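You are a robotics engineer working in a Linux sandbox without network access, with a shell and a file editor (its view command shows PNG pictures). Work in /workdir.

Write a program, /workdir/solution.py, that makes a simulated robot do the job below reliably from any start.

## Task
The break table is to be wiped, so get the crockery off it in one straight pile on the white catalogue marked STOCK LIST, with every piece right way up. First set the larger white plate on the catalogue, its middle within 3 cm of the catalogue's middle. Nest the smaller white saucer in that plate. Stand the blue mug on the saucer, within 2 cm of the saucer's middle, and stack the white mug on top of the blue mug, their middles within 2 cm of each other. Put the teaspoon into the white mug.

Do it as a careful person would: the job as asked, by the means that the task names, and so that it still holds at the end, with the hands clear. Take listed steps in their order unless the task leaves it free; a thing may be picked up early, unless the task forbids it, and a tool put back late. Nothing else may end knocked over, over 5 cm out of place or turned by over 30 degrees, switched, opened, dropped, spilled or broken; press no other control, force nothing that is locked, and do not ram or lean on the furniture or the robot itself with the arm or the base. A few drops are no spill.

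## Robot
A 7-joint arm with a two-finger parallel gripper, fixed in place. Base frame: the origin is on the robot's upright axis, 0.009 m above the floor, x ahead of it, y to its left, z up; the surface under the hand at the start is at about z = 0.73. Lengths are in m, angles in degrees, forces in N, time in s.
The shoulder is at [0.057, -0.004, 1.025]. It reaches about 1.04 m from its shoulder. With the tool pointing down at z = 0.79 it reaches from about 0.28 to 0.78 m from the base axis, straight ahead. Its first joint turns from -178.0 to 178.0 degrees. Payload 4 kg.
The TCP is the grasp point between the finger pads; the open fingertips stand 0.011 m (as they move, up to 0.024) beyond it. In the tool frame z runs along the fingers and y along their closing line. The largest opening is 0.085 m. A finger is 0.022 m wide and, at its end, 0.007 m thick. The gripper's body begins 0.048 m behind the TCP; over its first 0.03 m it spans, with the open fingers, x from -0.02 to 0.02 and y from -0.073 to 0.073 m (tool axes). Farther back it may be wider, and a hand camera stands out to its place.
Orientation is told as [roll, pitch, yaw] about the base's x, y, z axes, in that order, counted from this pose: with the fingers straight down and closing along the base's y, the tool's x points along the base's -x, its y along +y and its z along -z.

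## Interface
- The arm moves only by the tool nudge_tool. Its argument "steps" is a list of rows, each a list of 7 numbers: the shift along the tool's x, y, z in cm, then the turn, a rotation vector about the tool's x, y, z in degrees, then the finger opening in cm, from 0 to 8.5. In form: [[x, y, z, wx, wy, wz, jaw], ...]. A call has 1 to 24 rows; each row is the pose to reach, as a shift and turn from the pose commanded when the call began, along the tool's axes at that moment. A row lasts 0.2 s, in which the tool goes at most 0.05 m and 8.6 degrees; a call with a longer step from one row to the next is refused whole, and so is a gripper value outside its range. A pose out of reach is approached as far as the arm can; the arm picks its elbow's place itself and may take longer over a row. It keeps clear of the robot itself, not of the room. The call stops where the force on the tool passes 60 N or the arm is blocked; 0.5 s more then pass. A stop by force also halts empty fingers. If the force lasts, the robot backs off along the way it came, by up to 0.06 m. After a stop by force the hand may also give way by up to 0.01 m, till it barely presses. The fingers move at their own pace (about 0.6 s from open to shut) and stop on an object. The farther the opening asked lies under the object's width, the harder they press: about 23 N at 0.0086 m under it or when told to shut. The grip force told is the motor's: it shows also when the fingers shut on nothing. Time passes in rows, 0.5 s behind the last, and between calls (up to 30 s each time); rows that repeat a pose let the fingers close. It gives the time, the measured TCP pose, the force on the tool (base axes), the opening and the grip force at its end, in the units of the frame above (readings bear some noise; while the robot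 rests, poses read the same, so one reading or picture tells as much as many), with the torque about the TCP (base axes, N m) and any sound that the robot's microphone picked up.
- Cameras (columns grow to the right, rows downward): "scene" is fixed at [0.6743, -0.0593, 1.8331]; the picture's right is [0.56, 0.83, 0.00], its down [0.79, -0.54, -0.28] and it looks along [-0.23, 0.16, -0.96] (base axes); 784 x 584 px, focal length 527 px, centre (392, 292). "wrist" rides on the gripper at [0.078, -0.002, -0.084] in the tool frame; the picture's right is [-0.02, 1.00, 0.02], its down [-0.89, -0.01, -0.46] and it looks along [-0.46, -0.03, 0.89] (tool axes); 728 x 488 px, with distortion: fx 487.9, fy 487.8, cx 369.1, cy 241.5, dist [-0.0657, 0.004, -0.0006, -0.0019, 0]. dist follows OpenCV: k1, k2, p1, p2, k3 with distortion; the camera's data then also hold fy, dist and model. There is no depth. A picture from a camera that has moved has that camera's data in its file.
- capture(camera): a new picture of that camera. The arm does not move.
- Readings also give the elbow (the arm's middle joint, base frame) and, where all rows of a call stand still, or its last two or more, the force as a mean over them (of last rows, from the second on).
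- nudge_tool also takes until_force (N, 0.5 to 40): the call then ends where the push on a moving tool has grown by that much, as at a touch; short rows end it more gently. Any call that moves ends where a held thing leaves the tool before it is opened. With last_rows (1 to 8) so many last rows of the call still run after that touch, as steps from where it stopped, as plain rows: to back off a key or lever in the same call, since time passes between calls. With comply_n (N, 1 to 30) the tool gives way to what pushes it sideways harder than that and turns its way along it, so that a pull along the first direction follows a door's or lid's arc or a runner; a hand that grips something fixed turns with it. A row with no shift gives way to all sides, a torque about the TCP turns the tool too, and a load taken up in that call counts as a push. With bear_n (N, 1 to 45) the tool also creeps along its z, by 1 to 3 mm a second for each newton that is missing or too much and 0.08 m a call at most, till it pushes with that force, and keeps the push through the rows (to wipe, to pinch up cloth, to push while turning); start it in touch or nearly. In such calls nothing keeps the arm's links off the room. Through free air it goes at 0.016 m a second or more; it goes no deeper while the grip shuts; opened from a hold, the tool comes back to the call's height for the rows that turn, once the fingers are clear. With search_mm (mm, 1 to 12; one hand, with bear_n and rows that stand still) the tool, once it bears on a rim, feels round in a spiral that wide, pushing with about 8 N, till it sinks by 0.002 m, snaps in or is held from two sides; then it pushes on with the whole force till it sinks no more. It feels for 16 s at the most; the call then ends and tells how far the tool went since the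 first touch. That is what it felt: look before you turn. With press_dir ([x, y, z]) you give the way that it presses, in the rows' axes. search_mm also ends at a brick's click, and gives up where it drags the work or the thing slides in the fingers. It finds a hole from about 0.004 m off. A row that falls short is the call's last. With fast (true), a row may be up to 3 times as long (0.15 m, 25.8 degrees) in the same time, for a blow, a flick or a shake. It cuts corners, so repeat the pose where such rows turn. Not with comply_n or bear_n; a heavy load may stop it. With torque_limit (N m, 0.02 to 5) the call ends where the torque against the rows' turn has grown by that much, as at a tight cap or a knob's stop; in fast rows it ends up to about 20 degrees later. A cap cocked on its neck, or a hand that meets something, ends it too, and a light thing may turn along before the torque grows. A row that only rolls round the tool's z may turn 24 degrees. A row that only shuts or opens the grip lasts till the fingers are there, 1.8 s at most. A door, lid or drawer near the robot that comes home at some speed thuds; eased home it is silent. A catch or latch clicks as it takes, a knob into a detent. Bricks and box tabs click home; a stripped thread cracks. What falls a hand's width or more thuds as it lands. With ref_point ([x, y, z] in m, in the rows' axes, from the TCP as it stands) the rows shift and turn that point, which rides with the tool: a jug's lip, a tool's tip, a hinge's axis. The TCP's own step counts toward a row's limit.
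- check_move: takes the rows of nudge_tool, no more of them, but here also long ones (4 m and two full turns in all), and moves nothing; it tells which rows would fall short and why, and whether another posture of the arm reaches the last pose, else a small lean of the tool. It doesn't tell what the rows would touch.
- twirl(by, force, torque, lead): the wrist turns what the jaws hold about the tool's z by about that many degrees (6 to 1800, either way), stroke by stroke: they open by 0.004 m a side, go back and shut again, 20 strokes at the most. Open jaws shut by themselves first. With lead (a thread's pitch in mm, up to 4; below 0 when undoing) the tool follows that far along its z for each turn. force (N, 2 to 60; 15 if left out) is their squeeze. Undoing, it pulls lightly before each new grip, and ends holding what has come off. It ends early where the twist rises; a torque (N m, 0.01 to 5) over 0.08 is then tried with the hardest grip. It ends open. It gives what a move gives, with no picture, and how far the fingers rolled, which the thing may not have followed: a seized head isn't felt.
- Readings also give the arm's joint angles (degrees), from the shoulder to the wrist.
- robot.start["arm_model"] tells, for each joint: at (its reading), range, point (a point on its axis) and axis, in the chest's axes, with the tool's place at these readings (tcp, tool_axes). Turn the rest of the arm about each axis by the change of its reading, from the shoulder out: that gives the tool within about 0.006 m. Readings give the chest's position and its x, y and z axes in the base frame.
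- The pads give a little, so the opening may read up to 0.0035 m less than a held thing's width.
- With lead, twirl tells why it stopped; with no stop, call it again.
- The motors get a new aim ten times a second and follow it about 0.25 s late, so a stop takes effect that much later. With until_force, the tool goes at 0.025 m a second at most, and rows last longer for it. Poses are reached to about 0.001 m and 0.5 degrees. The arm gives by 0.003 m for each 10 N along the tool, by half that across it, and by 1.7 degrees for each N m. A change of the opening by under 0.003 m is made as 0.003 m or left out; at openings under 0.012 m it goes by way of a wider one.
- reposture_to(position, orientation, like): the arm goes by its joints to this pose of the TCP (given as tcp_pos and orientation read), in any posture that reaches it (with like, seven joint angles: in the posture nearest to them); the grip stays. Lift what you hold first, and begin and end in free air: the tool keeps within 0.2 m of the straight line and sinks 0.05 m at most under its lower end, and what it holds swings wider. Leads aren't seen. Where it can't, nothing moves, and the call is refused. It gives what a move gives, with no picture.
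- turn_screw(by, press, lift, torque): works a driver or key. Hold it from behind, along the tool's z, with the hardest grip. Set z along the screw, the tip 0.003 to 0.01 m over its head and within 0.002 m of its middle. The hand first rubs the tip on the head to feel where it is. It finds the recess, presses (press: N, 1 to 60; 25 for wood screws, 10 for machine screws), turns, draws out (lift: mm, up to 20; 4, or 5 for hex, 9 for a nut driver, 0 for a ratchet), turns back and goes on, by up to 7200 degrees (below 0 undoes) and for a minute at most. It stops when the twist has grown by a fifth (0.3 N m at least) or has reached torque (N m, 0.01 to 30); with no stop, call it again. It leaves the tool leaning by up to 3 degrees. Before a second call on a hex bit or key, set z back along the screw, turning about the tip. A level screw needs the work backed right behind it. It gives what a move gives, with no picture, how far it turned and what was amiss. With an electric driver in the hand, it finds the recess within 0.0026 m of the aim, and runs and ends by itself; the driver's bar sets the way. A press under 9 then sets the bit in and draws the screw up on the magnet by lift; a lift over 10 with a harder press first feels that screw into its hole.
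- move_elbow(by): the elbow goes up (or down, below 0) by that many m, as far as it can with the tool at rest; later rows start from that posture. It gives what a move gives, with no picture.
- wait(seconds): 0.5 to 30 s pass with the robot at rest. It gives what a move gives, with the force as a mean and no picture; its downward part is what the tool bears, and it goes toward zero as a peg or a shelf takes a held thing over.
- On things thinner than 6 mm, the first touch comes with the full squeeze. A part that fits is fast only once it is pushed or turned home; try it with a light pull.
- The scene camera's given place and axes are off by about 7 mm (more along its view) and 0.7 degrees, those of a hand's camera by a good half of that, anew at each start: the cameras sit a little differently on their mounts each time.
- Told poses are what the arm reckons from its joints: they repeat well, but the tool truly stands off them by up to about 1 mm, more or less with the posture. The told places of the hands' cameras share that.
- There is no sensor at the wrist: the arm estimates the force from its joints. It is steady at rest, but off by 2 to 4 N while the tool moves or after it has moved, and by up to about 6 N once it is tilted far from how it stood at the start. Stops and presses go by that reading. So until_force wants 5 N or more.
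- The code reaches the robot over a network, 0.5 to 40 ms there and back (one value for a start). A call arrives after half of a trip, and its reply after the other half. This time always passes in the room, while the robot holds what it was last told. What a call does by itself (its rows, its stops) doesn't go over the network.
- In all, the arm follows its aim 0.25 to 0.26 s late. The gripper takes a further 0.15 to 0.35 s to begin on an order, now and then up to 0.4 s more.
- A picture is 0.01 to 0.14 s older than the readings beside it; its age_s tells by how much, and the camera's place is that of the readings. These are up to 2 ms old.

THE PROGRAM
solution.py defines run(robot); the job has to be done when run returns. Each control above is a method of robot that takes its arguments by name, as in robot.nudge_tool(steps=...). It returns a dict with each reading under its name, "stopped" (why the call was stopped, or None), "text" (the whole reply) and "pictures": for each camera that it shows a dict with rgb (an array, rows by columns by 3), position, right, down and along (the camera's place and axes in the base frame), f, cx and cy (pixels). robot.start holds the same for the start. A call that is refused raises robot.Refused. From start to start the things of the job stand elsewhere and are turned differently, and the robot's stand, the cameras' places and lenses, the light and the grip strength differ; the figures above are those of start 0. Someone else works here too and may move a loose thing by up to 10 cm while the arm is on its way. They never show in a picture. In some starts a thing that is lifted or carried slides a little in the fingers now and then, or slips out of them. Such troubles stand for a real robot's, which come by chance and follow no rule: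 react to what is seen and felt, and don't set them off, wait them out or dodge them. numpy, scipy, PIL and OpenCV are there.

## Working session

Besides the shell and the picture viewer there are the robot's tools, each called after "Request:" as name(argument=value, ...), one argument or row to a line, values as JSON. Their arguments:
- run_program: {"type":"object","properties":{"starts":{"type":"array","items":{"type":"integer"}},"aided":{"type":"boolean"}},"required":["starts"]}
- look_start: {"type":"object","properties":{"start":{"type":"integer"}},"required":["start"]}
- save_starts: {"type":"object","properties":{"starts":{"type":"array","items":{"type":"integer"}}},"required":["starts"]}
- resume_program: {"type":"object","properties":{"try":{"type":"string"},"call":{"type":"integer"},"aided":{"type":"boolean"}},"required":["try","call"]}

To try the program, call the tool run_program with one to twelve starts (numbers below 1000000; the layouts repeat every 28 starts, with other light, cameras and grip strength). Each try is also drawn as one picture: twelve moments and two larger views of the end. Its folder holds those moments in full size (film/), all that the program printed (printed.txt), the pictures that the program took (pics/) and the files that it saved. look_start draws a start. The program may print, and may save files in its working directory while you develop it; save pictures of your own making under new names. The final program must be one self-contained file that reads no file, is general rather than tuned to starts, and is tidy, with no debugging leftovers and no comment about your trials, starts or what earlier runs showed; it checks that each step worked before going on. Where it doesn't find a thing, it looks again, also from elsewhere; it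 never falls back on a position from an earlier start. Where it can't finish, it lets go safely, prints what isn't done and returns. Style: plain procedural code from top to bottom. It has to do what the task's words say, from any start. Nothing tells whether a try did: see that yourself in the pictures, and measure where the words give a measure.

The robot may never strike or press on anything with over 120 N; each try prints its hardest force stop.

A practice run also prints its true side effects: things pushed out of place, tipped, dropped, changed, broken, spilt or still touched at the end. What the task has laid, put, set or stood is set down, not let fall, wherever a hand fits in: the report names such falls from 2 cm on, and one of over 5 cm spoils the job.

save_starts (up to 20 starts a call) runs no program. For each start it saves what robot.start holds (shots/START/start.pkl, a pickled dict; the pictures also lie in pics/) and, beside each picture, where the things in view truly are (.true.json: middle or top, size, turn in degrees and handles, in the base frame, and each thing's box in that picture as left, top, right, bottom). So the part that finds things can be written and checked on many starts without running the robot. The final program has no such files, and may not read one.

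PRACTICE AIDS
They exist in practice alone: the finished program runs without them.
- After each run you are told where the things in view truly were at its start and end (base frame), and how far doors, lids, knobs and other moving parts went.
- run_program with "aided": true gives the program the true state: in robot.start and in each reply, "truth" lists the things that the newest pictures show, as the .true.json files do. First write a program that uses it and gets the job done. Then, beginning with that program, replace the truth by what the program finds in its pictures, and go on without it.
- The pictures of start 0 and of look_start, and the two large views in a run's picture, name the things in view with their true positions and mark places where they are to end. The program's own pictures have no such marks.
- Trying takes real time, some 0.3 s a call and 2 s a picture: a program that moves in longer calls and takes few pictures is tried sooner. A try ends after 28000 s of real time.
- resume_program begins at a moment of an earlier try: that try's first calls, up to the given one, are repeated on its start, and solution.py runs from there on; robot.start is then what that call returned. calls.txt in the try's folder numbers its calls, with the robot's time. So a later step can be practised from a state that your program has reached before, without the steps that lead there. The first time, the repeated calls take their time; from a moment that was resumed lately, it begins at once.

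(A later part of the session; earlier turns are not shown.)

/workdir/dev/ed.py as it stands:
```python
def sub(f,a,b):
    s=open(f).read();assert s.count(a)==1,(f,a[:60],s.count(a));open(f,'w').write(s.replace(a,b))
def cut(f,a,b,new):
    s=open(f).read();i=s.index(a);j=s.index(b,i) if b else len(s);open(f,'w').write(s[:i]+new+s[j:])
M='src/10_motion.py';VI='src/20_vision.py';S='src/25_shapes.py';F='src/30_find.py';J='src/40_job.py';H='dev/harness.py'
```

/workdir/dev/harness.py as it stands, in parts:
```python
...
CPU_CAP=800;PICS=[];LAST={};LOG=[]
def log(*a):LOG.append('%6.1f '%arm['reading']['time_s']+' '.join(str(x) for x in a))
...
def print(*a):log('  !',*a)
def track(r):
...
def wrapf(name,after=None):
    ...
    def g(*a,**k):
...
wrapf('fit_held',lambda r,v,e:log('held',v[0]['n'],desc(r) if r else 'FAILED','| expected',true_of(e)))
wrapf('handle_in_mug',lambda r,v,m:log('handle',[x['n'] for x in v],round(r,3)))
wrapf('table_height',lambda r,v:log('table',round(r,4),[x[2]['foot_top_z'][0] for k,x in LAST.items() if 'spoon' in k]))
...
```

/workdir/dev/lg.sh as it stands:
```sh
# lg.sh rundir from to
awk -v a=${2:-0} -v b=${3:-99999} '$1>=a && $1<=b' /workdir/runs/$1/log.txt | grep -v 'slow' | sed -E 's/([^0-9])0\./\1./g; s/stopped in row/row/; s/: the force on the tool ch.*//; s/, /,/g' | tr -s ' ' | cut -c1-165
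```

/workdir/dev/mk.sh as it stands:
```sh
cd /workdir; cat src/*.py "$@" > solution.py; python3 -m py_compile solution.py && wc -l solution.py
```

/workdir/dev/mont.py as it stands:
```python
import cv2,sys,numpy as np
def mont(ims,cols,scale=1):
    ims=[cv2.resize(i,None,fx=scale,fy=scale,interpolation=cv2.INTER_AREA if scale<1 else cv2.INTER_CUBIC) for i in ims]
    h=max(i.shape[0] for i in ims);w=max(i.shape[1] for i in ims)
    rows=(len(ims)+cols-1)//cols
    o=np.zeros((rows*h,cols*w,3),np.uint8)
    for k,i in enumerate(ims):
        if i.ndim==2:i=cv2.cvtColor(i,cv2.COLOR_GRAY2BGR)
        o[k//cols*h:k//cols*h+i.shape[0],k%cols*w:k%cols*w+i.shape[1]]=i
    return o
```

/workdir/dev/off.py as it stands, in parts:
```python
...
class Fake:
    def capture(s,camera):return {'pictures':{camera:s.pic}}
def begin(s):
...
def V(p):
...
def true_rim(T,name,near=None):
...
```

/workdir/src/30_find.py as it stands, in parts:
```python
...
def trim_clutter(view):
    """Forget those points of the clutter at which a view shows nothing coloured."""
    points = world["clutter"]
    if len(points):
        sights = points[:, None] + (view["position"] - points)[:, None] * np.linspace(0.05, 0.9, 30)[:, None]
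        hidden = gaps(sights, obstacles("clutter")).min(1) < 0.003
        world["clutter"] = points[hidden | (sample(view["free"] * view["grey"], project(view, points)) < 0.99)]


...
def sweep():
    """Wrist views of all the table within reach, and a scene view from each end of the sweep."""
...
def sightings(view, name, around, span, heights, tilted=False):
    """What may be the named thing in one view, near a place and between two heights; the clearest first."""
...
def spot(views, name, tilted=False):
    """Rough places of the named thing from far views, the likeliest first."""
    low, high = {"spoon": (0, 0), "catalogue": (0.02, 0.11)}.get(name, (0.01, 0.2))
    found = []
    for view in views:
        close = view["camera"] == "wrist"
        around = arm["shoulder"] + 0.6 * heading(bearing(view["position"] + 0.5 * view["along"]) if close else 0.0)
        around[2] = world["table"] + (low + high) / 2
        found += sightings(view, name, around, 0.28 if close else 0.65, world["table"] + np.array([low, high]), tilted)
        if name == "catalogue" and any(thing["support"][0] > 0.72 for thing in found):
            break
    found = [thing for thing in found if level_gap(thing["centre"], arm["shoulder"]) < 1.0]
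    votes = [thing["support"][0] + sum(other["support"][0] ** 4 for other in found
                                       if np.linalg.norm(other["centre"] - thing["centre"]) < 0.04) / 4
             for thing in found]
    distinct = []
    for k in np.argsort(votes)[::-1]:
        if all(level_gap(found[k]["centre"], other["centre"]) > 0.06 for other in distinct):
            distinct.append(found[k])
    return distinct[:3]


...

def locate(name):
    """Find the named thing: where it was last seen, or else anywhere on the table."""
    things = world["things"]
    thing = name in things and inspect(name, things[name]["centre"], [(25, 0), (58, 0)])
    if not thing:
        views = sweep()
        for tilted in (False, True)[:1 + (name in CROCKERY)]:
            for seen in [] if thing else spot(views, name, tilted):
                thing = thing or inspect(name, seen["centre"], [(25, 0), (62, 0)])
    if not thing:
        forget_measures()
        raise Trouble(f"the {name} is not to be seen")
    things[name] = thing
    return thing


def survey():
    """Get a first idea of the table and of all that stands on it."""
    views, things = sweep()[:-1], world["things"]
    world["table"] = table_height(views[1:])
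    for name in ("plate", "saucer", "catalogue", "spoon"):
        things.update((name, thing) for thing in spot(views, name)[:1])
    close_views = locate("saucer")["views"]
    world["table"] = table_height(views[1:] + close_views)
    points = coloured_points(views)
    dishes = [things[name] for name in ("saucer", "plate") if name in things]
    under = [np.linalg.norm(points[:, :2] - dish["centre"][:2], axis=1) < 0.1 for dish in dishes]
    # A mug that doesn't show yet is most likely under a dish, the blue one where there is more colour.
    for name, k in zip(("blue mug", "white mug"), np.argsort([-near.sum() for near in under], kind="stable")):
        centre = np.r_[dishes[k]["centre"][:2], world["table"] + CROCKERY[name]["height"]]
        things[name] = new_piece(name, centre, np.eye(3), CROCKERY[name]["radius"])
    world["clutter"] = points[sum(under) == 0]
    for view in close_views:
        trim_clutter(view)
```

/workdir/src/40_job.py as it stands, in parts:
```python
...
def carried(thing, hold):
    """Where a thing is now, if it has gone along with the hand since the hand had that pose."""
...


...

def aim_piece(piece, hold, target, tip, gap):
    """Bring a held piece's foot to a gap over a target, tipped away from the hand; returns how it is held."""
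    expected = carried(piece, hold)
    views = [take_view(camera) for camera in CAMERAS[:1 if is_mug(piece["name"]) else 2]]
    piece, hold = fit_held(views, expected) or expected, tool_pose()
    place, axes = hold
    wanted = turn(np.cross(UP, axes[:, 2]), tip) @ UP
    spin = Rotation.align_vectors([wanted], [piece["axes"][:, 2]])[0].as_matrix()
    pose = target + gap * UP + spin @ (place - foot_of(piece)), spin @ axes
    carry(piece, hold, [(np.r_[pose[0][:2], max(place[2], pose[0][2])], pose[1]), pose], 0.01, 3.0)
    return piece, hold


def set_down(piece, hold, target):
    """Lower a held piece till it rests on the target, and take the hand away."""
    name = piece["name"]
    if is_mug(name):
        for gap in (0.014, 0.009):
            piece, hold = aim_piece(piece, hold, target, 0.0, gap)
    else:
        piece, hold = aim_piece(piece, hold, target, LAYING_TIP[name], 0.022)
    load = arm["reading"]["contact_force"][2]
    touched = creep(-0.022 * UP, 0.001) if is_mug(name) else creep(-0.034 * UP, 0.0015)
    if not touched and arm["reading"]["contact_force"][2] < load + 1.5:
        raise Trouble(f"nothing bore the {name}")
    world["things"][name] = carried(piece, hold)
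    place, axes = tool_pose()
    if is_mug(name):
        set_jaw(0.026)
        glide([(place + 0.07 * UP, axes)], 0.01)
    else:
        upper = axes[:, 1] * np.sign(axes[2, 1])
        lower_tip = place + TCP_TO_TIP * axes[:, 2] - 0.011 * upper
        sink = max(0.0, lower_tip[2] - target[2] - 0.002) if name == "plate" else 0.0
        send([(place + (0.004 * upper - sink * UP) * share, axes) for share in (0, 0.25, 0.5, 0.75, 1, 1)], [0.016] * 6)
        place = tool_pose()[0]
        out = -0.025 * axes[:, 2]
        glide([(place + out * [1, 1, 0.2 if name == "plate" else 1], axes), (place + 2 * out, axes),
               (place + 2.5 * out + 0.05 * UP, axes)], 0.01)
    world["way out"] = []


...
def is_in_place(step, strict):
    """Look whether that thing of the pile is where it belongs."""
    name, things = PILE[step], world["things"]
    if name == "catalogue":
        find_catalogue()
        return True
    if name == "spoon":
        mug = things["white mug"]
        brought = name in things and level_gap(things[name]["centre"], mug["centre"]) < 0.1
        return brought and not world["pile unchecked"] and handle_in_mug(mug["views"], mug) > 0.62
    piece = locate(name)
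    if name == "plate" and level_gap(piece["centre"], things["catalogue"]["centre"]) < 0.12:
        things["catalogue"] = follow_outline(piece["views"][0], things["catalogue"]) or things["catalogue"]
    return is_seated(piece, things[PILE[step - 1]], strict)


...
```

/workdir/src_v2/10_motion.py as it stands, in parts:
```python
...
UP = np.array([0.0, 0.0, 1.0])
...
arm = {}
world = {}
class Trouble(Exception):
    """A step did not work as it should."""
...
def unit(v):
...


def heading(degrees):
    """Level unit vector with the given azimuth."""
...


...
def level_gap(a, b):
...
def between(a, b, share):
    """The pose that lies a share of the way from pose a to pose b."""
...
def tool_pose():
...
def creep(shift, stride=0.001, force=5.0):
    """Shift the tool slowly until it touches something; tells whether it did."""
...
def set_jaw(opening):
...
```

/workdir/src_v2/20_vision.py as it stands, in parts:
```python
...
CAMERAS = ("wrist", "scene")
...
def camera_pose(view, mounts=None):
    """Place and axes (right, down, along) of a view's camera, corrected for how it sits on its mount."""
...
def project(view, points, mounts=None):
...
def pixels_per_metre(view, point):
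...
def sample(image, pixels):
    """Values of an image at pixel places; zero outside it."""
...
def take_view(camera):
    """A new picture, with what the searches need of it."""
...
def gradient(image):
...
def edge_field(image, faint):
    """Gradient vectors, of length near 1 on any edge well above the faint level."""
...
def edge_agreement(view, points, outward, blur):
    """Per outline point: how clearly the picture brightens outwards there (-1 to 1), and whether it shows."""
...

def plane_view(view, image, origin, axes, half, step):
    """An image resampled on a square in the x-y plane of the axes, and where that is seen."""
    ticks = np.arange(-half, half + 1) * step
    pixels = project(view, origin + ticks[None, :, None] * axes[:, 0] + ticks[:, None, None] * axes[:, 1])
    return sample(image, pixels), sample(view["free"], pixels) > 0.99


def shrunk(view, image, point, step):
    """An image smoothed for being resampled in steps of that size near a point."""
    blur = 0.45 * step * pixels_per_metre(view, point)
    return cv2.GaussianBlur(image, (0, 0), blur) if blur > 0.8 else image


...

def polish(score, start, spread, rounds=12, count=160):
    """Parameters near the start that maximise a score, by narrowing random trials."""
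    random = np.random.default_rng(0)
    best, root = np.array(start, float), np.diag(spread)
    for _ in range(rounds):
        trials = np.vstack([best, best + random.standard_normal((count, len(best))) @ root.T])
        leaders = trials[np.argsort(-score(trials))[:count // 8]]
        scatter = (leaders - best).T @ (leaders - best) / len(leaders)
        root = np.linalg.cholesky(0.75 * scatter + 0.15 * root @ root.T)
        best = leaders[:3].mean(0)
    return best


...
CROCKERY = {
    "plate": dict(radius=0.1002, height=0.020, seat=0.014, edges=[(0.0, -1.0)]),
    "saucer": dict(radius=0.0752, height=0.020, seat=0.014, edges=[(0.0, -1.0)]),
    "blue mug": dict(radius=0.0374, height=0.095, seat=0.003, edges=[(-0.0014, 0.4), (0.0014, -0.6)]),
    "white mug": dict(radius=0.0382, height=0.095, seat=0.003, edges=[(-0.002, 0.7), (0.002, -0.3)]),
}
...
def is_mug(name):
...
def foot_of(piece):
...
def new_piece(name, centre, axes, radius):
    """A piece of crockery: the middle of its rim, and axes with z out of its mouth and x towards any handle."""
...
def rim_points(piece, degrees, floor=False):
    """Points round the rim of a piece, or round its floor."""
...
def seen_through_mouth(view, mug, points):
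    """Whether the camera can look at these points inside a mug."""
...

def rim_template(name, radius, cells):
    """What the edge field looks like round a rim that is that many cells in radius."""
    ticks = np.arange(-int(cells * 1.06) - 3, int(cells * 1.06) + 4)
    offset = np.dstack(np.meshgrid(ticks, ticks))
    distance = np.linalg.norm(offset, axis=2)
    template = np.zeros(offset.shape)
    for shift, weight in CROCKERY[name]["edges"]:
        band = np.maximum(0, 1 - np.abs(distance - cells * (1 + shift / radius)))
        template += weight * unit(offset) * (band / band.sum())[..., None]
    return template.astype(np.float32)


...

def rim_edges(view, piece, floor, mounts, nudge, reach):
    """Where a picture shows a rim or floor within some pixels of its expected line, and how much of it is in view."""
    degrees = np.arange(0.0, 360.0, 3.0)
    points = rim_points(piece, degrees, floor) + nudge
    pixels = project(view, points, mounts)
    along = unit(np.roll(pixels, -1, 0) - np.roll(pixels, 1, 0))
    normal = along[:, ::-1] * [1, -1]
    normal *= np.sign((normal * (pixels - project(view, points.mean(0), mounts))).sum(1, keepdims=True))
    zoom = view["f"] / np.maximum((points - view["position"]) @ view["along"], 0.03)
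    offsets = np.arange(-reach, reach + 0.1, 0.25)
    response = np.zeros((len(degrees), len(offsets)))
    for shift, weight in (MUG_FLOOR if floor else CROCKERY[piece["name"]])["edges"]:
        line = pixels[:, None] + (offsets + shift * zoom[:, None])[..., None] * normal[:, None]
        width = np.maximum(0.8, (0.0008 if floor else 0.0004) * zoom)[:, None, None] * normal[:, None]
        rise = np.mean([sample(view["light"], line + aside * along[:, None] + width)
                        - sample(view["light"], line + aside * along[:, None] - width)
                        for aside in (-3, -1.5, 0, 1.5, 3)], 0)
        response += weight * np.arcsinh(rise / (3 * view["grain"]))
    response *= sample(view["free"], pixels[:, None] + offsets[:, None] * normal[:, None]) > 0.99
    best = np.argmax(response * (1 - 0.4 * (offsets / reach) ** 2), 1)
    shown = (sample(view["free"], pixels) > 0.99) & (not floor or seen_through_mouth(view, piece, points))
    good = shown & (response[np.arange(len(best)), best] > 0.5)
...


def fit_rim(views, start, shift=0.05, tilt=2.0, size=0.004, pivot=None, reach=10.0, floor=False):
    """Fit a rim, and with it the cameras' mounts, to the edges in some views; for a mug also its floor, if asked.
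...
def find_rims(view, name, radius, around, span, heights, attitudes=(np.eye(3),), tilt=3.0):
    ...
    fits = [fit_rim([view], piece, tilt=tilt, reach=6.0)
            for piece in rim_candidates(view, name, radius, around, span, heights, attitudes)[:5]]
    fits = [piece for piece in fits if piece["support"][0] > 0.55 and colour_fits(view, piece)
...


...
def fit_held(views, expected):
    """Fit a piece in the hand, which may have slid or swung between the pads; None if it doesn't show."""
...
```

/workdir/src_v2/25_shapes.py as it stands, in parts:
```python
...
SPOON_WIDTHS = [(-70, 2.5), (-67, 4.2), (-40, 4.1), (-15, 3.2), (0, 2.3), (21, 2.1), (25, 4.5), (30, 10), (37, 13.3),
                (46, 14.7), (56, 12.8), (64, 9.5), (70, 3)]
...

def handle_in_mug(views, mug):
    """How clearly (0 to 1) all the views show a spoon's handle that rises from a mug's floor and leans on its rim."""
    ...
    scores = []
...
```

View /workdir/pics/m.png

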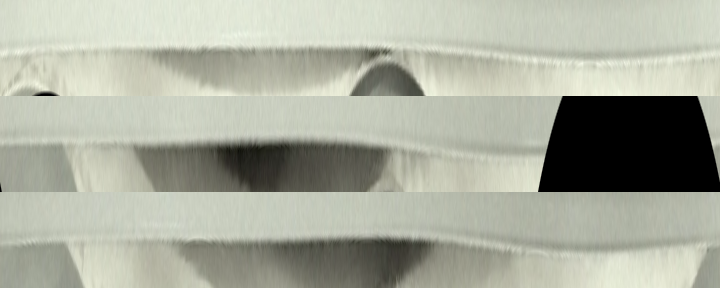

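```bash
cd /workdir && cat > dev/new_c.py <<'E'
def line_field(view, blur):
    """How densely, and in which direction, thin edges run through a picture: their normals at twice the angle."""
    slope = gradient(view["light"]) * (20 / view["grain"])
    crests = cv2.Canny(slope[..., 0].astype(np.int16), slope[..., 1].astype(np.int16), LO, HI, L2gradient=True) > 0
    x, y = np.moveaxis(edge_field(view["light"], FAINT * view["grain"]) * crests[..., None], 2, 0)
    return cv2.GaussianBlur(np.dstack([x * x - y * y, 2 * x * y]), (0, 0), blur) * np.float32(2.5 * blur)


def plane_lines(view, lines, origin, axes, half, step):
    """A line field, resampled on a square in the x-y plane of the axes."""
    ticks = np.arange(-half, half + 1) * step
    pixels = project(view, origin + ticks[None, :, None] * axes[:, 0] + ticks[:, None, None] * axes[:, 1])
    field = sample(lines, pixels) @ [1, 1j] * (sample(view["free"], pixels) > 0.99)
    along_y, along_x = ((change * np.sqrt(field).conj()).real for change in np.gradient(pixels @ [1, 1j]))
    field = np.tanh(np.abs(field) / SAT) * np.exp(2j * np.arctan2(along_y, along_x))
    return np.dstack([field.real, field.imag]).astype(np.float32)


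def ring_template(cells):
    ticks = np.arange(-int(cells) - 1, int(cells) + 2)
    offset = ticks + 1j * ticks[:, None]
    ring = np.maximum(0, 1 - np.abs(np.abs(offset) - cells)) * np.exp(2j * np.angle(offset))
    return (np.dstack([ring.real, ring.imag]) / np.abs(ring).sum()).astype(np.float32)


def rim_candidates(view, name, radius, around, span, heights, attitudes):
    step = radius / CELLS
    half = int((span + 1.2 * radius) / step)
    lines = line_field(view, max(0.8, 0.5 * step * pixels_per_metre(view, around)))
    eye = camera_pose(view)[0]
    nearer = (eye[2] - around[2]) / np.maximum(eye[2] - np.array(heights), 0.05)
    sizes = np.arange(radius / step * nearer[0], min(radius / step * nearer[1], 0.85 * half) + 0.5, 0.7)
    templates = [ring_template(cells) for cells in sizes]
    found = []
    for axes in attitudes:
        if unit(eye - around) @ axes[:, 2] < 0.35:
            continue
        field = plane_lines(view, lines, around, axes, half, step)
        for cells, template in zip(sizes, templates):
            match = cv2.matchTemplate(field, template, cv2.TM_CCORR)
            for _ in range(2):
                _, score, _, spot = cv2.minMaxLoc(match)
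                cv2.circle(match, spot, int(cells / 2), 0, -1)
                middle = around + axes[:, :2] @ (np.array(spot) + len(template) // 2 - half) * step
                centre = eye + (middle - eye) * radius / (cells * step)
                if heights[0] - 0.015 < centre[2] < heights[1] + 0.015:
                    found.append((score, new_piece(name, centre, axes, radius)))
    distinct = []
    for score, piece in sorted(found, key=lambda entry: -entry[0]):
        if len(distinct) < 5 and score > 0.13 and all(np.linalg.norm(piece["centre"] - other["centre"]) > radius / SEP for other in distinct):
            distinct.append(dict(piece,score=score))
    return distinct
LO,HI,FAINT,SAT,CELLS,SEP=30,50,3,1.5,20,4
E
cat > dev/t11.py <<'E'
exec(open('dev/off.py').read())
import re,collections
if sys.argv[1]!='old':exec(open('dev/new_c.py').read());exec(sys.argv[1])
rng=np.random.default_rng(1);R=collections.defaultdict(list);t0=time.time();bad=[]
for d in sorted(glob.glob('runs/01[26]_*')):
    if d.endswith('012_start14'):continue
    begin(int(d.split('start')[1]));P=pickle.load(open(d+'/p.pkl','rb'));L=open(d+'/log.txt').read()
    cases=[(int(m[1])+k,m[2],np.array(eval(m[3]))) for m in re.finditer(r'measure (\d+) (plate|saucer|blue mug|white mug) (\[.*?\])',L) for k in (0,1)][:18]
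    if d.endswith('016_start3'):cases+=[(n,'plate',np.array([.671,.236,.807])) for n in (18,19,22)]
    for n,name,c in cases:
        v=V(P[n]);a=c+rng.uniform(-1,1,3)*[.06,.06,.02]
        C=rim_candidates(v,name,CROCKERY[name]['radius']*world['sizes'].get(name,1),a,.15,np.array([max(world['table']+.01,a[2]-.12),a[2]+.08]),[np.eye(3)])[:5]
        rank=9
        for k,p in enumerate(C):
            if np.linalg.norm(p['centre']-c)<.04:
                f=fit_rim([v],p,tilt=6.,reach=6.)
                if f['support'][0]>.7 and np.linalg.norm(f['centre']-c)<.02:rank=k;break
        R[name].append(rank)
        if rank>2:bad.append(f"{d[5:]}:{n}:{name}:{rank}")
print(sys.argv[1],{k:np.bincount(np.minimum(v,5),minlength=6).tolist() for k,v in R.items()},round(time.time()-t0),bad[:8])
E
(OMP_NUM_THREADS=1 python3 dev/t11.py old & OMP_NUM_THREADS=1 python3 dev/t11.py "pass"; wait)
```

```text
pass {'saucer': [123, 9, 0, 0, 0, 0], 'plate': [99, 0, 0, 0, 0, 0], 'blue mug': [92, 0, 0, 0, 0, 0], 'white mug': [64, 8, 2, 2, 0, 0]} 65 ['012_start25:39:white mug:3', '016_start14:39:white mug:3']
old {'saucer': [131, 1, 0, 0, 0, 0], 'plate': [85, 1, 0, 0, 0, 13], 'blue mug': [90, 2, 0, 0, 0, 0], 'white mug': [76, 0, 0, 0, 0, 0]} 92 ['012_start11:19:plate:9', '012_start12:18:plate:9', '012_start12:19:plate:9', '012_start25:19:plate:9', '012_start9:19:plate:9', '012_start9:25:plate:9', '012_start9:26:plate:9', '016_start23:19:plate:9']
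```

```bash
cd /workdir && python3 - <<'E'
exec(open('dev/ed.py').read())
cut(VI,'def rim_template(','def rim_edges(','''def ring_template(cells):
    """What the line field looks like round a circle that is that many cells in radius."""
    ticks = np.arange(-int(cells) - 1, int(cells) + 2)
    offset = ticks + 1j * ticks[:, None]
    ring = np.maximum(0, 1 - np.abs(np.abs(offset) - cells)) * np.exp(2j * np.angle(offset))
    return (np.dstack([ring.real, ring.imag]) / np.abs(ring).sum()).astype(np.float32)


def rim_candidates(view, name, radius, around, span, heights, attitudes):
    """Likely rims within a span of a place, between two heights, for the given axes; the best first."""
    step = radius / 20
    half = int((span + 1.2 * radius) / step)
    lines = line_field(view, max(0.8, 0.5 * step * pixels_per_metre(view, around)))
    eye = camera_pose(view)[0]
    nearer = (eye[2] - around[2]) / np.maximum(eye[2] - np.array(heights), 0.05)
    sizes = np.arange(radius / step * nearer[0], min(radius / step * nearer[1], 0.85 * half) + 0.5, 0.7)
    templates = [ring_template(cells) for cells in sizes]
    found = []
    for axes in attitudes:
        if unit(eye - around) @ axes[:, 2] < 0.35:
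            continue
        field = plane_lines(view, lines, around, axes, half, step)
        for cells, template in zip(sizes, templates):
            match = cv2.matchTemplate(field, template, cv2.TM_CCORR)
            for _ in range(2):
                _, score, _, spot = cv2.minMaxLoc(match)
                cv2.circle(match, spot, int(cells / 2), 0, -1)
                middle = around + axes[:, :2] @ (np.array(spot) + len(template) // 2 - half) * step
                centre = eye + (middle - eye) * radius / (cells * step)
                if score > 0.13 and heights[0] - 0.015 < centre[2] < heights[1] + 0.015:
                    found.append((score, new_piece(name, centre, axes, radius)))
    distinct = []
    for _, piece in sorted(found, key=lambda entry: -entry[0])[:300]:
        if all(np.linalg.norm(piece["centre"] - other["centre"]) > radius / 4
               or piece["axes"][:, 2] @ other["axes"][:, 2] < 0.85 for other in distinct):
            distinct.append(piece)
    return distinct[:6]


''')
sub(VI,'heights, attitudes)[:5]]','heights, attitudes)]')
cut(VI,'def plane_view(','def shrunk(','''def plane_pixels(view, origin, axes, half, step):
    """Where a view shows the points of a square grid in the x-y plane of the axes."""
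    ticks = np.arange(-half, half + 1) * step
    return project(view, origin + ticks[None, :, None] * axes[:, 0] + ticks[:, None, None] * axes[:, 1])


def plane_view(view, image, origin, axes, half, step):
    """An image resampled on such a grid, and where that is seen."""
    pixels = plane_pixels(view, origin, axes, half, step)
    return sample(image, pixels), sample(view["free"], pixels) > 0.99


''')
sub(VI,'def polish(','''def line_field(view, blur):
    """How densely, and in which direction, thin edges run through a picture: their normals at twice the angle."""
    slope = (gradient(view["light"]) * (20 / view["grain"])).astype(np.int16)
    crests = cv2.Canny(slope[..., 0].copy(), slope[..., 1].copy(), 30, 50, L2gradient=True) > 0
    x, y = np.moveaxis(edge_field(view["light"], 3 * view["grain"]) * crests[..., None], 2, 0)
    return cv2.GaussianBlur(np.dstack([x * x - y * y, 2 * x * y]), (0, 0), blur) * np.float32(2.5 * blur)


def plane_lines(view, lines, origin, axes, half, step):
    """A line field, resampled on a square in the x-y plane of the axes."""
    pixels = plane_pixels(view, origin, axes, half, step)
    field = sample(lines, pixels) @ [1, 1j] * (sample(view["free"], pixels) > 0.99)
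    along_y, along_x = ((change * np.sqrt(field).conj()).real for change in np.gradient(pixels @ [1, 1j]))
    field = np.tanh(np.abs(field) / 1.5) * np.exp(2j * np.arctan2(along_y, along_x))
    return np.dstack([field.real, field.imag]).astype(np.float32)


def polish(''')
E
cat > dev/t12.py <<'E'
exec(open('dev/off.py').read())
import re
def variants(views,mug):
    rests = mug["centre"] + 0.85 * mug["radius"] * heading(np.arange(0.0, 360.0, 2.0)) @ mug["axes"].T
    ticks = np.arange(-0.03, 0.031, 0.006)
    feet = foot_of(mug) + np.array([(x, y, 0) for x in ticks for y in ticks]) @ mug["axes"].T
    along = unit(rests[:, None] - feet)[:, :, None]
    spines = (rests[:, None, None] + along * np.linspace(-0.02, 0.035, 16)[:, None]).reshape(-1, 16, 3)
    A=[];B=[]
    for view in views:
        across = unit(np.cross(along.reshape(-1, 1, 3), spines - view["position"]))
        lights = np.array([sample(view["light"], project(view, spines + aside * across)) for aside in (-0.0062, 0.0062, -0.003, -0.001, 0.001, 0.003)])
        A.append(np.clip((lights[:2].min(0) - lights[2:].min(0) - 0.05) / 0.2, 0, 1).mean(1))
        B.append([edge_agreement(view,spines+s*.0041*across,s*across,1.0)[0] for s in(-1,1)])
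    B=np.array(B);A=np.array(A)
    E=np.abs(B).mean(-1).min(1);S=B.mean(-1).min(1);S2=np.maximum(B,-.5*B).mean(-1).min(1)
    return [A.min(0).max(),A.mean(0).max(),E.min(0).max(),E.mean(0).max(),S.min(0).max(),S2.mean(0).max(),((E+A)/2).min(0).max(),((S2+A)/2).mean(0).max()]
pos=[];neg=[]
for d in sorted(glob.glob('runs/01[26]_*'))[int(sys.argv[1])::2]:
    begin(int(d.split('start')[1]));P=pickle.load(open(d+'/p.pkl','rb'));L=open(d+'/log.txt').read()
    for m in re.finditer(r'measure (\d+) white mug (\[.*?\]).*size (.*)',L):
        c=np.array(eval(m[2]));n=int(m[1])
        if c[2]<.93:continue
        vs=[V(p) for p in P[n:n+2]];sp=[t for t in vs[1]['truth'] if 'spoon' in t['name']][0]
        (pos if sp['centre'][2]>.9 else neg).append(variants(vs,new_piece('white mug',c,np.eye(3),.0382*float(m[3]))))
print(len(pos),len(neg));print(np.sort(pos,0)[:2]);print(np.sort(neg,0)[-2:])
E
(OMP_NUM_THREADS=1 python3 dev/t12.py 0 & OMP_NUM_THREADS=1 python3 dev/t12.py 1; wait)
```

```text
10 12
[[0.63 0.77 0.67 0.68 0.41 0.64 0.63 0.7 ]
 [0.81 0.86 0.67 0.7  0.43 0.64 0.67 0.71]]
[[0.6  0.72 0.71 0.8  0.23 0.6  0.46 0.6 ]
 [0.65 0.8  0.74 0.82 0.23 0.6  0.49 0.7 ]]
11 14
[[0.72 0.83 0.67 0.67 0.46 0.61 0.68 0.71]
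 [0.88 0.93 0.67 0.72 0.48 0.62 0.71 0.76]]
[[0.56 0.76 0.72 0.84 0.31 0.6  0.45 0.62]
 [0.62 0.81 0.73 0.85 0.32 0.63 0.48 0.68]]
```

```bash
cd /workdir && python3 - <<'E'
s=open('dev/t12.py').read()
i=s.index('    spines =');j=s.index('pos=[]')
s=s[:i]+'''    T=np.linspace(-0.036, 0.04, 20)
    spines = (rests[:, None, None] + along * T[:, None]).reshape(-1, 20, 3)
    w=np.interp(-22-T*1000,*np.transpose(SPOON_WIDTHS))[:,None]/1000
    A=[];B=[]
    for view in views:
        across = unit(np.cross(along.reshape(-1, 1, 3), spines - view["position"]))
        p0=project(view,spines);dp=(project(view,spines+.001*across)-p0)*1000
        L=lambda a:sample(view['light'],p0+a*dp)
        inner=np.array([L(k*w) for k in(-.75,-.3,.3,.75)]);outer=np.array([L(s*(w+.0022)) for s in(-1,1)])
        A.append(np.clip((outer.min(0)-inner.min(0)-.05)/.2,0,1).mean(1))
        B.append(np.clip((np.minimum(outer[0]-inner[:2].min(0),outer[1]-inner[2:].min(0))-.03)/.15,0,1).mean(1))
    B=np.array(B);A=np.array(A)
    return [A.min(0).max(),A.mean(0).max(),B.min(0).max(),B.mean(0).max(),np.sqrt(B.prod(0)).max(),((A+B)/2).min(0).max()]
'''+s[j:]
open('dev/t12.py','w').write(s)
E
(OMP_NUM_THREADS=1 python3 dev/t12.py 0 & OMP_NUM_THREADS=1 python3 dev/t12.py 1; wait)
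```

```text
10 12
[[0.63 0.7  0.59 0.67 0.66 0.61]
 [0.69 0.77 0.6  0.7  0.67 0.64]]
[[0.45 0.7  0.45 0.7  0.63 0.49]
 [0.66 0.83 0.62 0.78 0.75 0.64]]
11 14
[[0.71 0.74 0.68 0.7  0.7  0.69]
 [0.72 0.75 0.68 0.73 0.73 0.69]]
[[0.49 0.67 0.5  0.7  0.63 0.5 ]
 [0.57 0.78 0.51 0.72 0.69 0.53]]
```

```bash
cd /workdir && python3 - <<'E'
s=open('dev/t12.py').read()
s=s.replace("    return [A.min(0)","    global SP;SP=spines[A.min(0).argmax()]\n    return [A.min(0)")
s=s.replace("print(len(pos)","""        if sp['centre'][2]<.9 and neg[-1][0]>.48:
            print(d,n,neg[-1][0]);ims=[]
            for v in vs:
                im=v['rgb'][:,:,::-1].copy()
                for x,y in project(v,SP):cv2.circle(im,(int(x),int(y)),1,(0,0,255),-1)
                ims.append(im[20:380,180:560])
            cv2.imwrite(f'pics/neg_{d[5:]}.png',np.vstack(ims))
print(len(pos)""")
open('dev/t12.py','w').write(s)
E
(OMP_NUM_THREADS=1 python3 dev/t12.py 0 & OMP_NUM_THREADS=1 python3 dev/t12.py 1; wait) | grep runs; python3 -c "
import cv2,glob,numpy as np;cv2.imwrite('pics/m.png',np.hstack([cv2.imread(f) for f in sorted(glob.glob('pics/neg_*'))]))"
```

```text
runs/016_start3 92 0.6648553
runs/012_start10 39 0.48000032
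runs/016_start15 39 0.48823962
runs/016_start19 47 0.56964827
```

View /workdir/pics/m.png

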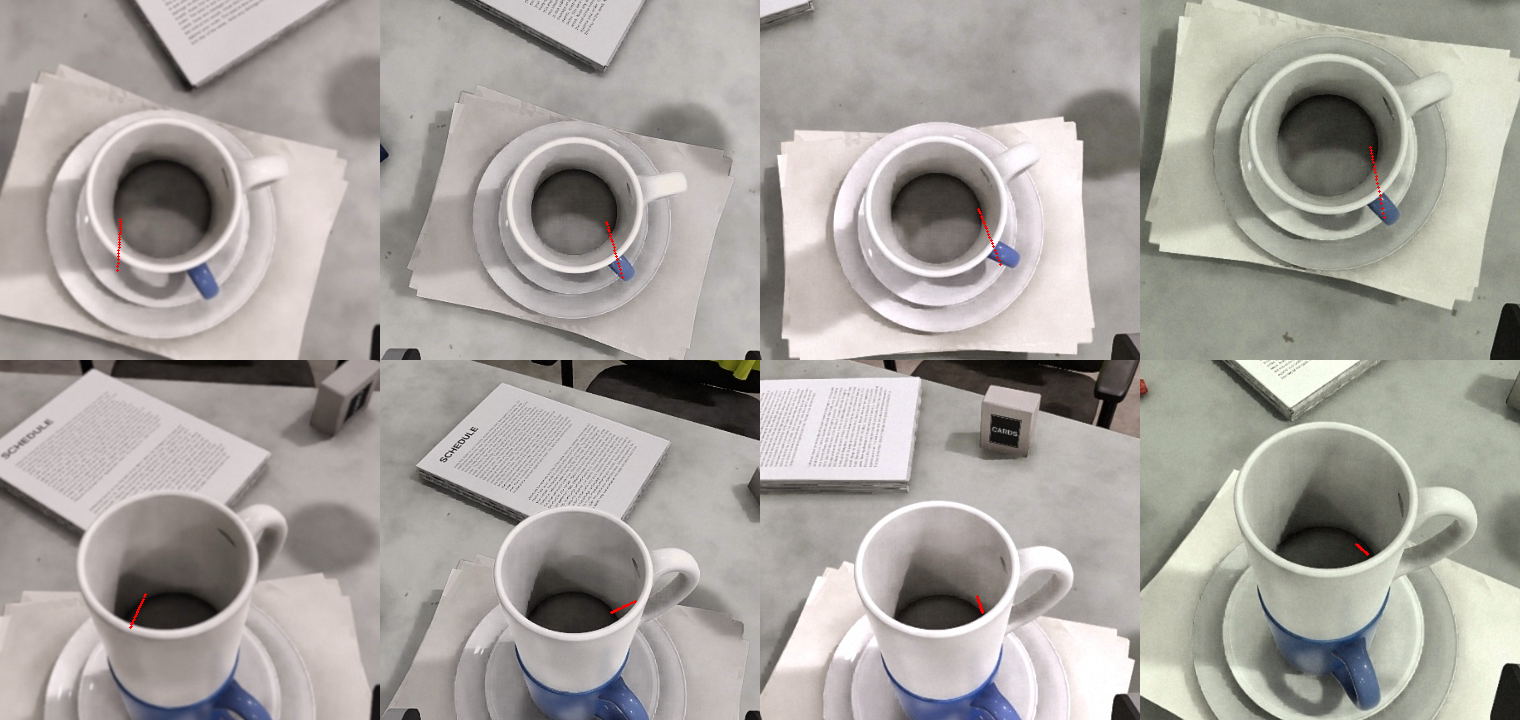

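```bash
cd /workdir && rm pics/neg_*; python3 - <<'E'
s=open('dev/t12.py').read()
i=s.index("        if sp['centre'][2]<.9 and");j=s.index('print(len(pos)')
s=s[:i]+s[j:]
i=s.index('        A.append');j=s.index('pos=[]')
s=s[:i]+'''        g=sample(view['blue'],p0)<.15
        A.append((np.clip((outer.min(0)-inner.min(0)-.05)/.2,0,1)*g).mean(1))
        B.append((np.clip((np.minimum(outer[0]-inner[:2].min(0),outer[1]-inner[2:].min(0))-.03)/.15,0,1)*g).mean(1))
    B=np.array(B);A=np.array(A);v=views[0]
    disc=np.array([rim_points(mug,np.arange(0.,360,4),True)]);c=disc.mean(1);disc=c+(disc-c)*np.sqrt(np.linspace(.02,.6,20))[:,None,None]
    z=pixels_per_metre(v,c[0]);l=v['light'];rough=np.abs(cv2.GaussianBlur(l,(0,0),.0006*z)-cv2.GaussianBlur(l,(0,0),.0016*z));r=sample(rough,project(v,disc))[seen_through_mouth(v,mug,disc)]
    return [A.min(0).max(),A[0].max(),B.min(0).max(),np.percentile(r,95)*10,np.percentile(r,85)*10]
'''+s[j:]
open('dev/t12.py','w').write(s)
E
(OMP_NUM_THREADS=1 python3 dev/t12.py 0 & OMP_NUM_THREADS=1 python3 dev/t12.py 1; wait)
```

```text
10 12
[[0.63 0.63 0.59 0.99 0.62]
 [0.69 0.7  0.6  1.15 0.68]]
[[0.41 0.7  0.39 0.23 0.16]
 [0.44 1.   0.44 0.24 0.16]]
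11 14
[[0.71 0.79 0.68 1.04 0.65]
 [0.72 0.84 0.68 1.1  0.67]]
[[0.44 0.52 0.46 0.23 0.16]
 [0.48 0.53 0.5  0.23 0.16]]
```

```bash
cd /workdir && python3 - <<'E'
exec(open('dev/ed.py').read())
cut(S,'def handle_in_mug',None,'''def floor_sparkle(view, mug):
    """How much fine contrast a view from above shows on a mug's floor: little, unless a spoon stands there."""
    ring = rim_points(mug, np.arange(0.0, 360.0, 4.0), floor=True)
    middle = ring.mean(0)
    floor = middle + (ring - middle) * np.sqrt(np.linspace(0.02, 0.6, 20))[:, None, None]
    zoom = pixels_per_metre(view, middle)
    fine, coarse = (cv2.GaussianBlur(view["light"], (0, 0), blur * zoom) for blur in (0.0006, 0.0016))
    contrast = sample(np.abs(fine - coarse), project(view, floor)) * seen_through_mouth(view, mug, floor)
    return float(np.percentile(contrast, 95))
''')
sub(J,'''        return brought and not world["pile unchecked"] and handle_in_mug(mug["views"], mug) > 0.62''',
'''        return brought and not world["pile unchecked"] and any(floor_sparkle(view, mug) > 0.05 for view in mug["views"])''')
sub(H,"wrapf('handle_in_mug',lambda r,v,m:log('handle',[x['n'] for x in v],round(r,3)))","wrapf('floor_sparkle',lambda r,v,m:log('sparkle',v['n'],round(r,3)))")
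sub(J,'''    load = arm["reading"]["contact_force"][2]
    touched = creep(-0.022 * UP, 0.001) if is_mug(name) else creep(-0.034 * UP, 0.0015)
    if not touched and arm["reading"]["contact_force"][2] < load + 1.5:
        raise Trouble(f"nothing bore the {name}")
    world["things"][name] = carried(piece, hold)
''','''    touched = creep(-0.022 * UP, 0.001) if is_mug(name) else creep(-0.034 * UP, 0.0015)
    piece = carried(piece, hold) if touched else see_held(piece, hold)
    if not touched and foot_of(piece)[2] < target[2] - 0.007:
        raise Trouble(f"nothing bore the {name}")
    world["things"][name] = piece
''')
sub(J,'''def aim_piece(piece, hold, target, tip, gap):''','''def see_held(piece, hold):
    """Where a piece in the hand is now."""
    expected = carried(piece, hold)
    views = [take_view(camera) for camera in CAMERAS[:1 if is_mug(piece["name"]) else 2]]
    return fit_held(views, expected) or expected


def aim_piece(piece, hold, target, tip, gap):''')
sub(J,'''    expected = carried(piece, hold)
    views = [take_view(camera) for camera in CAMERAS[:1 if is_mug(piece["name"]) else 2]]
    piece, hold = fit_held(views, expected) or expected, tool_pose()
''','''    piece, hold = see_held(piece, hold), tool_pose()
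''')
E
sh dev/lg.sh 016_start17 570 590; grep -h 'spot spoon' runs/016_start17/log.txt | cut -c1-150
cat > dev/t13.py <<'E'
exec(open('dev/off.py').read())
for d in sorted(glob.glob('runs/01[26]_*'))[int(sys.argv[1])::2]:
    begin(int(d.split('start')[1]));P=pickle.load(open(d+'/p.pkl','rb'));vs=[V(p) for p in P[:7]];world['things']={};world['table']=P[8]['table'];o=[];t=time.time()
    for name in('plate','saucer'):
        r=spot(vs,name);c,_=true_rim(vs[-1]['truth'],name);o.append((name,len(r),((r[0]['centre']-c)*1e3).round().tolist(),[round(float(x['support'][0]),2) for x in r]))
    print(d[5:],o,round(time.time()-t))
E
(OMP_NUM_THREADS=1 python3 dev/t13.py 0 & OMP_NUM_THREADS=1 python3 dev/t13.py 1; wait) | sed 's/\.0\b//g; s/, /,/g'
```

```text
 570.9 inspect FAILED spoon [.92 .25 .75] 60
 584.8 reposture [-94. -1. 2. 96. -16. 104. 138.] None
 588.2 ! Setback with the spoon: the arm did not get where it should (None)
 588.2 handle [44,45] .616
  27.8 spot spoon ['spoon [0.407, -0.415, 0.755] err [14.6 14.7 10.5] tilt 0.0/0 yaw -0 sup [0.89] su 0.0 size 0.999'] 2
 538.1 spot spoon ['spoon [0.92, 0.248, 0.747] err [ 228.2  325.1 -169.5] tilt 0.0/65 yaw 125 sup [0.63] su 0.0 size 0.967'] 3
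 667.0 spot spoon ['spoon [0.183, -0.044, 0.747] err [-508.7   33.4 -169.5] tilt 0.0/65 yaw 131 sup [0.66] su 0.0 size 0.884'] 3
 753.5 spot spoon ['spoon [0.457, 0.534, 0.747] err [-234.8  611.5 -169.5] tilt 0.0/65 yaw -59 sup [0.68] su 0.0 size 0.986'] 3
012_start10 [('plate',3,[-3,-1,-2],[1,0.58,0.57]),('saucer',3,[-2,-7,-0],[1,1,0.72])] 3
012_start12 [('plate',3,[4,8,16],[1,1,0.62]),('saucer',3,[-0,-2,-0],[1,1,0.57])] 4
012_start2 [('plate',3,[-5,0,10],[1,1,0.61]),('saucer',3,[3,-3,7],[1,1,0.66])] 3
012_start3 [('plate',1,[3,1,-39],[1]),('saucer',3,[5,23,-37],[1,0.87,0.65])] 3
012_start7 [('plate',1,[13,-4,-13],[1]),('saucer',2,[2,12,-11],[1,1])] 3
012_start9 [('plate',1,[4,-8,-6],[1]),('saucer',3,[162,-596,84],[1,1,0.72])] 3
016_start15 [('plate',2,[-8,2,2],[1,1]),('saucer',3,[-4,-6,-1],[1,1,0.71])] 3
016_start19 [('plate',1,[7,-5,-3],[1]),('saucer',3,[9,-1,-8],[1,1,0.61])] 3
016_start21 [('plate',3,[3,2,-31],[1,0.66,0.55]),('saucer',3,[5,6,-11],[1,0.93,0.75])] 3
016_start24 [('plate',2,[0,4,1],[1,0.61]),('saucer',3,[6,-14,-16],[1,1,0.76])] 3
016_start27 [('plate',2,[-7,2,7],[1,1]),('saucer',2,[-22,1,30],[1,1])] 3
016_start5 [('plate',2,[-1,-4,2],[1,0.56]),('saucer',3,[4,-3,-2],[1,1,0.78])] 3
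012_start1 [('plate',1,[1,-3,2],[1]),('saucer',3,[1,-2,1],[1,1,0.66])] 3
012_start11 [('plate',2,[-3,-3,-20],[1,0.58]),('saucer',3,[0,6,-7],[1,0.99,0.7])] 3
012_start14 [('plate',3,[3,-12,7],[1,0.71,0.59]),('saucer',1,[12,-7,8],[1])] 3
012_start25 [('plate',3,[-12,-3,6],[1,1,0.65]),('saucer',3,[-6,-14,4],[1,1,0.75])] 3
012_start5 [('plate',1,[-2,-4,2],[1]),('saucer',3,[4,-3,-1],[1,1,0.78])] 3
012_start8 [('plate',2,[8,0,-15],[1,0.7]),('saucer',3,[-13,17,-35],[1,1,0.58])] 3
016_start14 [('plate',3,[3,-12,7],[1,0.71,0.61]),('saucer',1,[13,-7,8],[1])] 3
016_start17 [('plate',1,[-7,5,5],[1]),('saucer',3,[-6,-3,3],[1,1,0.6])] 4
016_start20 [('plate',1,[1,-1,0],[1]),('saucer',3,[4,-21,-1],[1,1,0.57])] 3
016_start23 [('plate',1,[14,-6,-13],[1]),('saucer',2,[12,8,-13],[1,0.99])] 3
016_start26 [('plate',2,[-6,12,-7],[1,0.57]),('saucer',3,[-2,-3,-4],[1,0.98,0.73])] 3
016_start3 [('plate',2,[3,2,-39],[1,0.56]),('saucer',3,[6,1,-9],[1,0.89,0.64])] 3
```

```bash
cd /workdir && python3 - <<'E'
exec(open('dev/ed.py').read())
cut(F,'''        found += sightings(view, name, around, 0.28''','''    distinct = []
    for k in np.argsort(votes)''','''        seen = sightings(view, name, around, 0.28 if close else 0.65, world["table"] + np.array([low, high]), tilted)
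        per_view.append([thing for thing in seen if 0.25 < level_gap(thing["centre"], arm["shoulder"]) < 1.0])
        if name == "catalogue" and any(thing["support"][0] > 0.72 for thing in per_view[-1]):
            break
    found = sum(per_view, [])
    votes = [sum(max([other["support"][0] ** 4 / (1 + (np.linalg.norm(other["centre"] - thing["centre"]) / 0.04) ** 4)
                      for other in seen], default=0) for seen in per_view) + 4 * thing["support"][0] for thing in found]
''')
sub(F,'''    found = []
    for view in views:
        close =''','''    per_view = []
    for view in views:
        close =''')
sub(F,'def locate(name):','def locate(name, views=None):')
sub(F,'        views = sweep()\n','        views = views or sweep()\n')
sub(F,'''locate("saucer")["views"]
''','''locate("saucer", views)["views"]
    things.update(("plate", thing) for thing in spot(views, "plate")[:1])
''')
E
(OMP_NUM_THREADS=1 python3 dev/t13.py 0 & OMP_NUM_THREADS=1 python3 dev/t13.py 1; wait) | sed 's/\.0\b//g; s/, /,/g' | grep -E '[,[]-?[0-9]{3}|[,[]-?[5-9][0-9]'; python3 - <<'E'
import pickle,numpy as np
P=pickle.load(open('/workdir/runs/016_start17/p.pkl','rb'))
for t in P[-1]['truth']:print(t)
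E
```

```text
{'name': 'side plate', 'centre': [0.668, -0.063, 0.817], 'size': [0.203, 0.2, 0.02], 'yaw': -65.0, 'tilt': 0, 'foot_top_z': [0.807, 0.827]}
{'name': 'stock catalogue', 'centre': [0.667, -0.063, 0.801], 'size': [0.305, 0.223, 0.012], 'yaw': -89.0, 'tilt': 0, 'foot_top_z': [0.794, 0.807]}
{'name': 'saucer', 'centre': [0.672, -0.062, 0.823], 'size': [0.152, 0.15, 0.02], 'yaw': -151.0, 'tilt': 0, 'foot_top_z': [0.813, 0.833]}
{'name': 'mug', 'centre': [0.668, -0.079, 0.867], 'size': [0.118, 0.079, 0.096], 'yaw': -108.0, 'tilt': 0, 'foot_top_z': [0.819, 0.916], 'handles': [[0.651, -0.131, 0.876]]}
{'name': 'mug', 'centre': [0.681, -0.08, 0.959], 'size': [0.118, 0.079, 0.096], 'yaw': -67.0, 'tilt': 3, 'foot_top_z': [0.908, 1.011], 'handles': [[0.702, -0.13, 0.965]]}
{'name': 'teaspoon', 'centre': [0.692, -0.077, 0.983], 'size': [0.142, 0.029, 0.014], 'yaw': 142.0, 'tilt': 65, 'foot_top_z': [0.916, 1.051], 'handles': [[0.699, -0.082, 1.001]]}
{'name': 'pencil box', 'centre': [0.684, 0.227, 0.774], 'size': [0.151, 0.09, 0.06], 'yaw': -43.0, 'tilt': 0, 'foot_top_z': [0.744, 0.804]}
{'name': 'marker box', 'centre': [0.649, -0.082, 0.769], 'size': [0.203, 0.132, 0.051], 'yaw': -89.0, 'tilt': 0, 'foot_top_z': [0.744, 0.795]}
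{'name': 'empty snack jar', 'centre': [0.878, -0.425, 0.866], 'size': [0.129, 0.129, 0.244], 'yaw': -34.0, 'tilt': 0, 'foot_top_z': [0.744, 0.988]}
{'name': 'stack of paper', 'centre': [1.028, 0.316, 0.756], 'size': [0.223, 0.329, 0.024], 'yaw': -2.0, 'tilt': 0, 'foot_top_z': [0.744, 0.768]}
{'name': 'card box', 'centre': [1.107, 0.064, 0.781], 'size': [0.074, 0.039, 0.075], 'yaw': -129.0, 'tilt': 0, 'foot_top_z': [0.744, 0.819]}
```

```bash
cd /workdir && cat > dev/x2.py <<'E'

# own drop test: opens the fingers on the way, to practise picking things up again
DROPS={};_carry=carry;_learn=learn_arm
def learn_arm(robot):
    _learn(robot);g=np.random.default_rng(int(robot.start['pictures']['scene']['rgb'].sum())+SEED);DROPS.clear()
    for names in WHICH:DROPS[names[g.integers(len(names))]]=g.uniform(*SHARE)
def carry(thing,hold,route,stride,*a,**k):
    n=thing['name']
    if n in DROPS and stride==0.025 and (n!='spoon' or a):
        s=DROPS.pop(n);_carry(thing,hold,[between(tool_pose(),route[0],s)],stride);set_jaw(0.04);set_jaw(0.04);set_jaw(0)
        track(arm['robot'].capture(camera='scene'));L=[v[2] for k,v in LAST.items() if n.split()[-1] in k];t=min(L,key=lambda t:level_gap(t['centre'],tool_pose()[0]))
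        log('  ! DROP',n,round(s,2),t['centre'],t['tilt']);route=[tool_pose()]
    _carry(thing,hold,route,stride,*a,**k)
E
cat > dev/x2a.py <<'E'
SEED=0;WHICH=[('plate','saucer'),('blue mug','white mug')];SHARE=(0,.9);CPU_CAP=300
E
sed -i "s/_print('\\\\n'.join(l\[:110\] for l in LOG if '  !' in l)\[-330:\])/_print('|'.join(' '.join(l.replace('Setback with the','').replace('!','').split()[1:])[:100] for l in LOG if '  !' in l and 'slipped' not in l)[-420:])/" dev/harness.py; tail -2 dev/harness.py; sh dev/mk.sh dev/harness.py dev/x2.py dev/x2a.py
```

```text
        pickle.dump(PICS,open('p.pkl','wb'));open('log.txt','w').write('\n'.join(LOG)+'\n')
        _print('|'.join(' '.join(l.replace('Setback with the','').replace('!','').split()[1:])[:100] for l in LOG if '  !' in l and 'slipped' not in l)[-420:])
1576 solution.py
```

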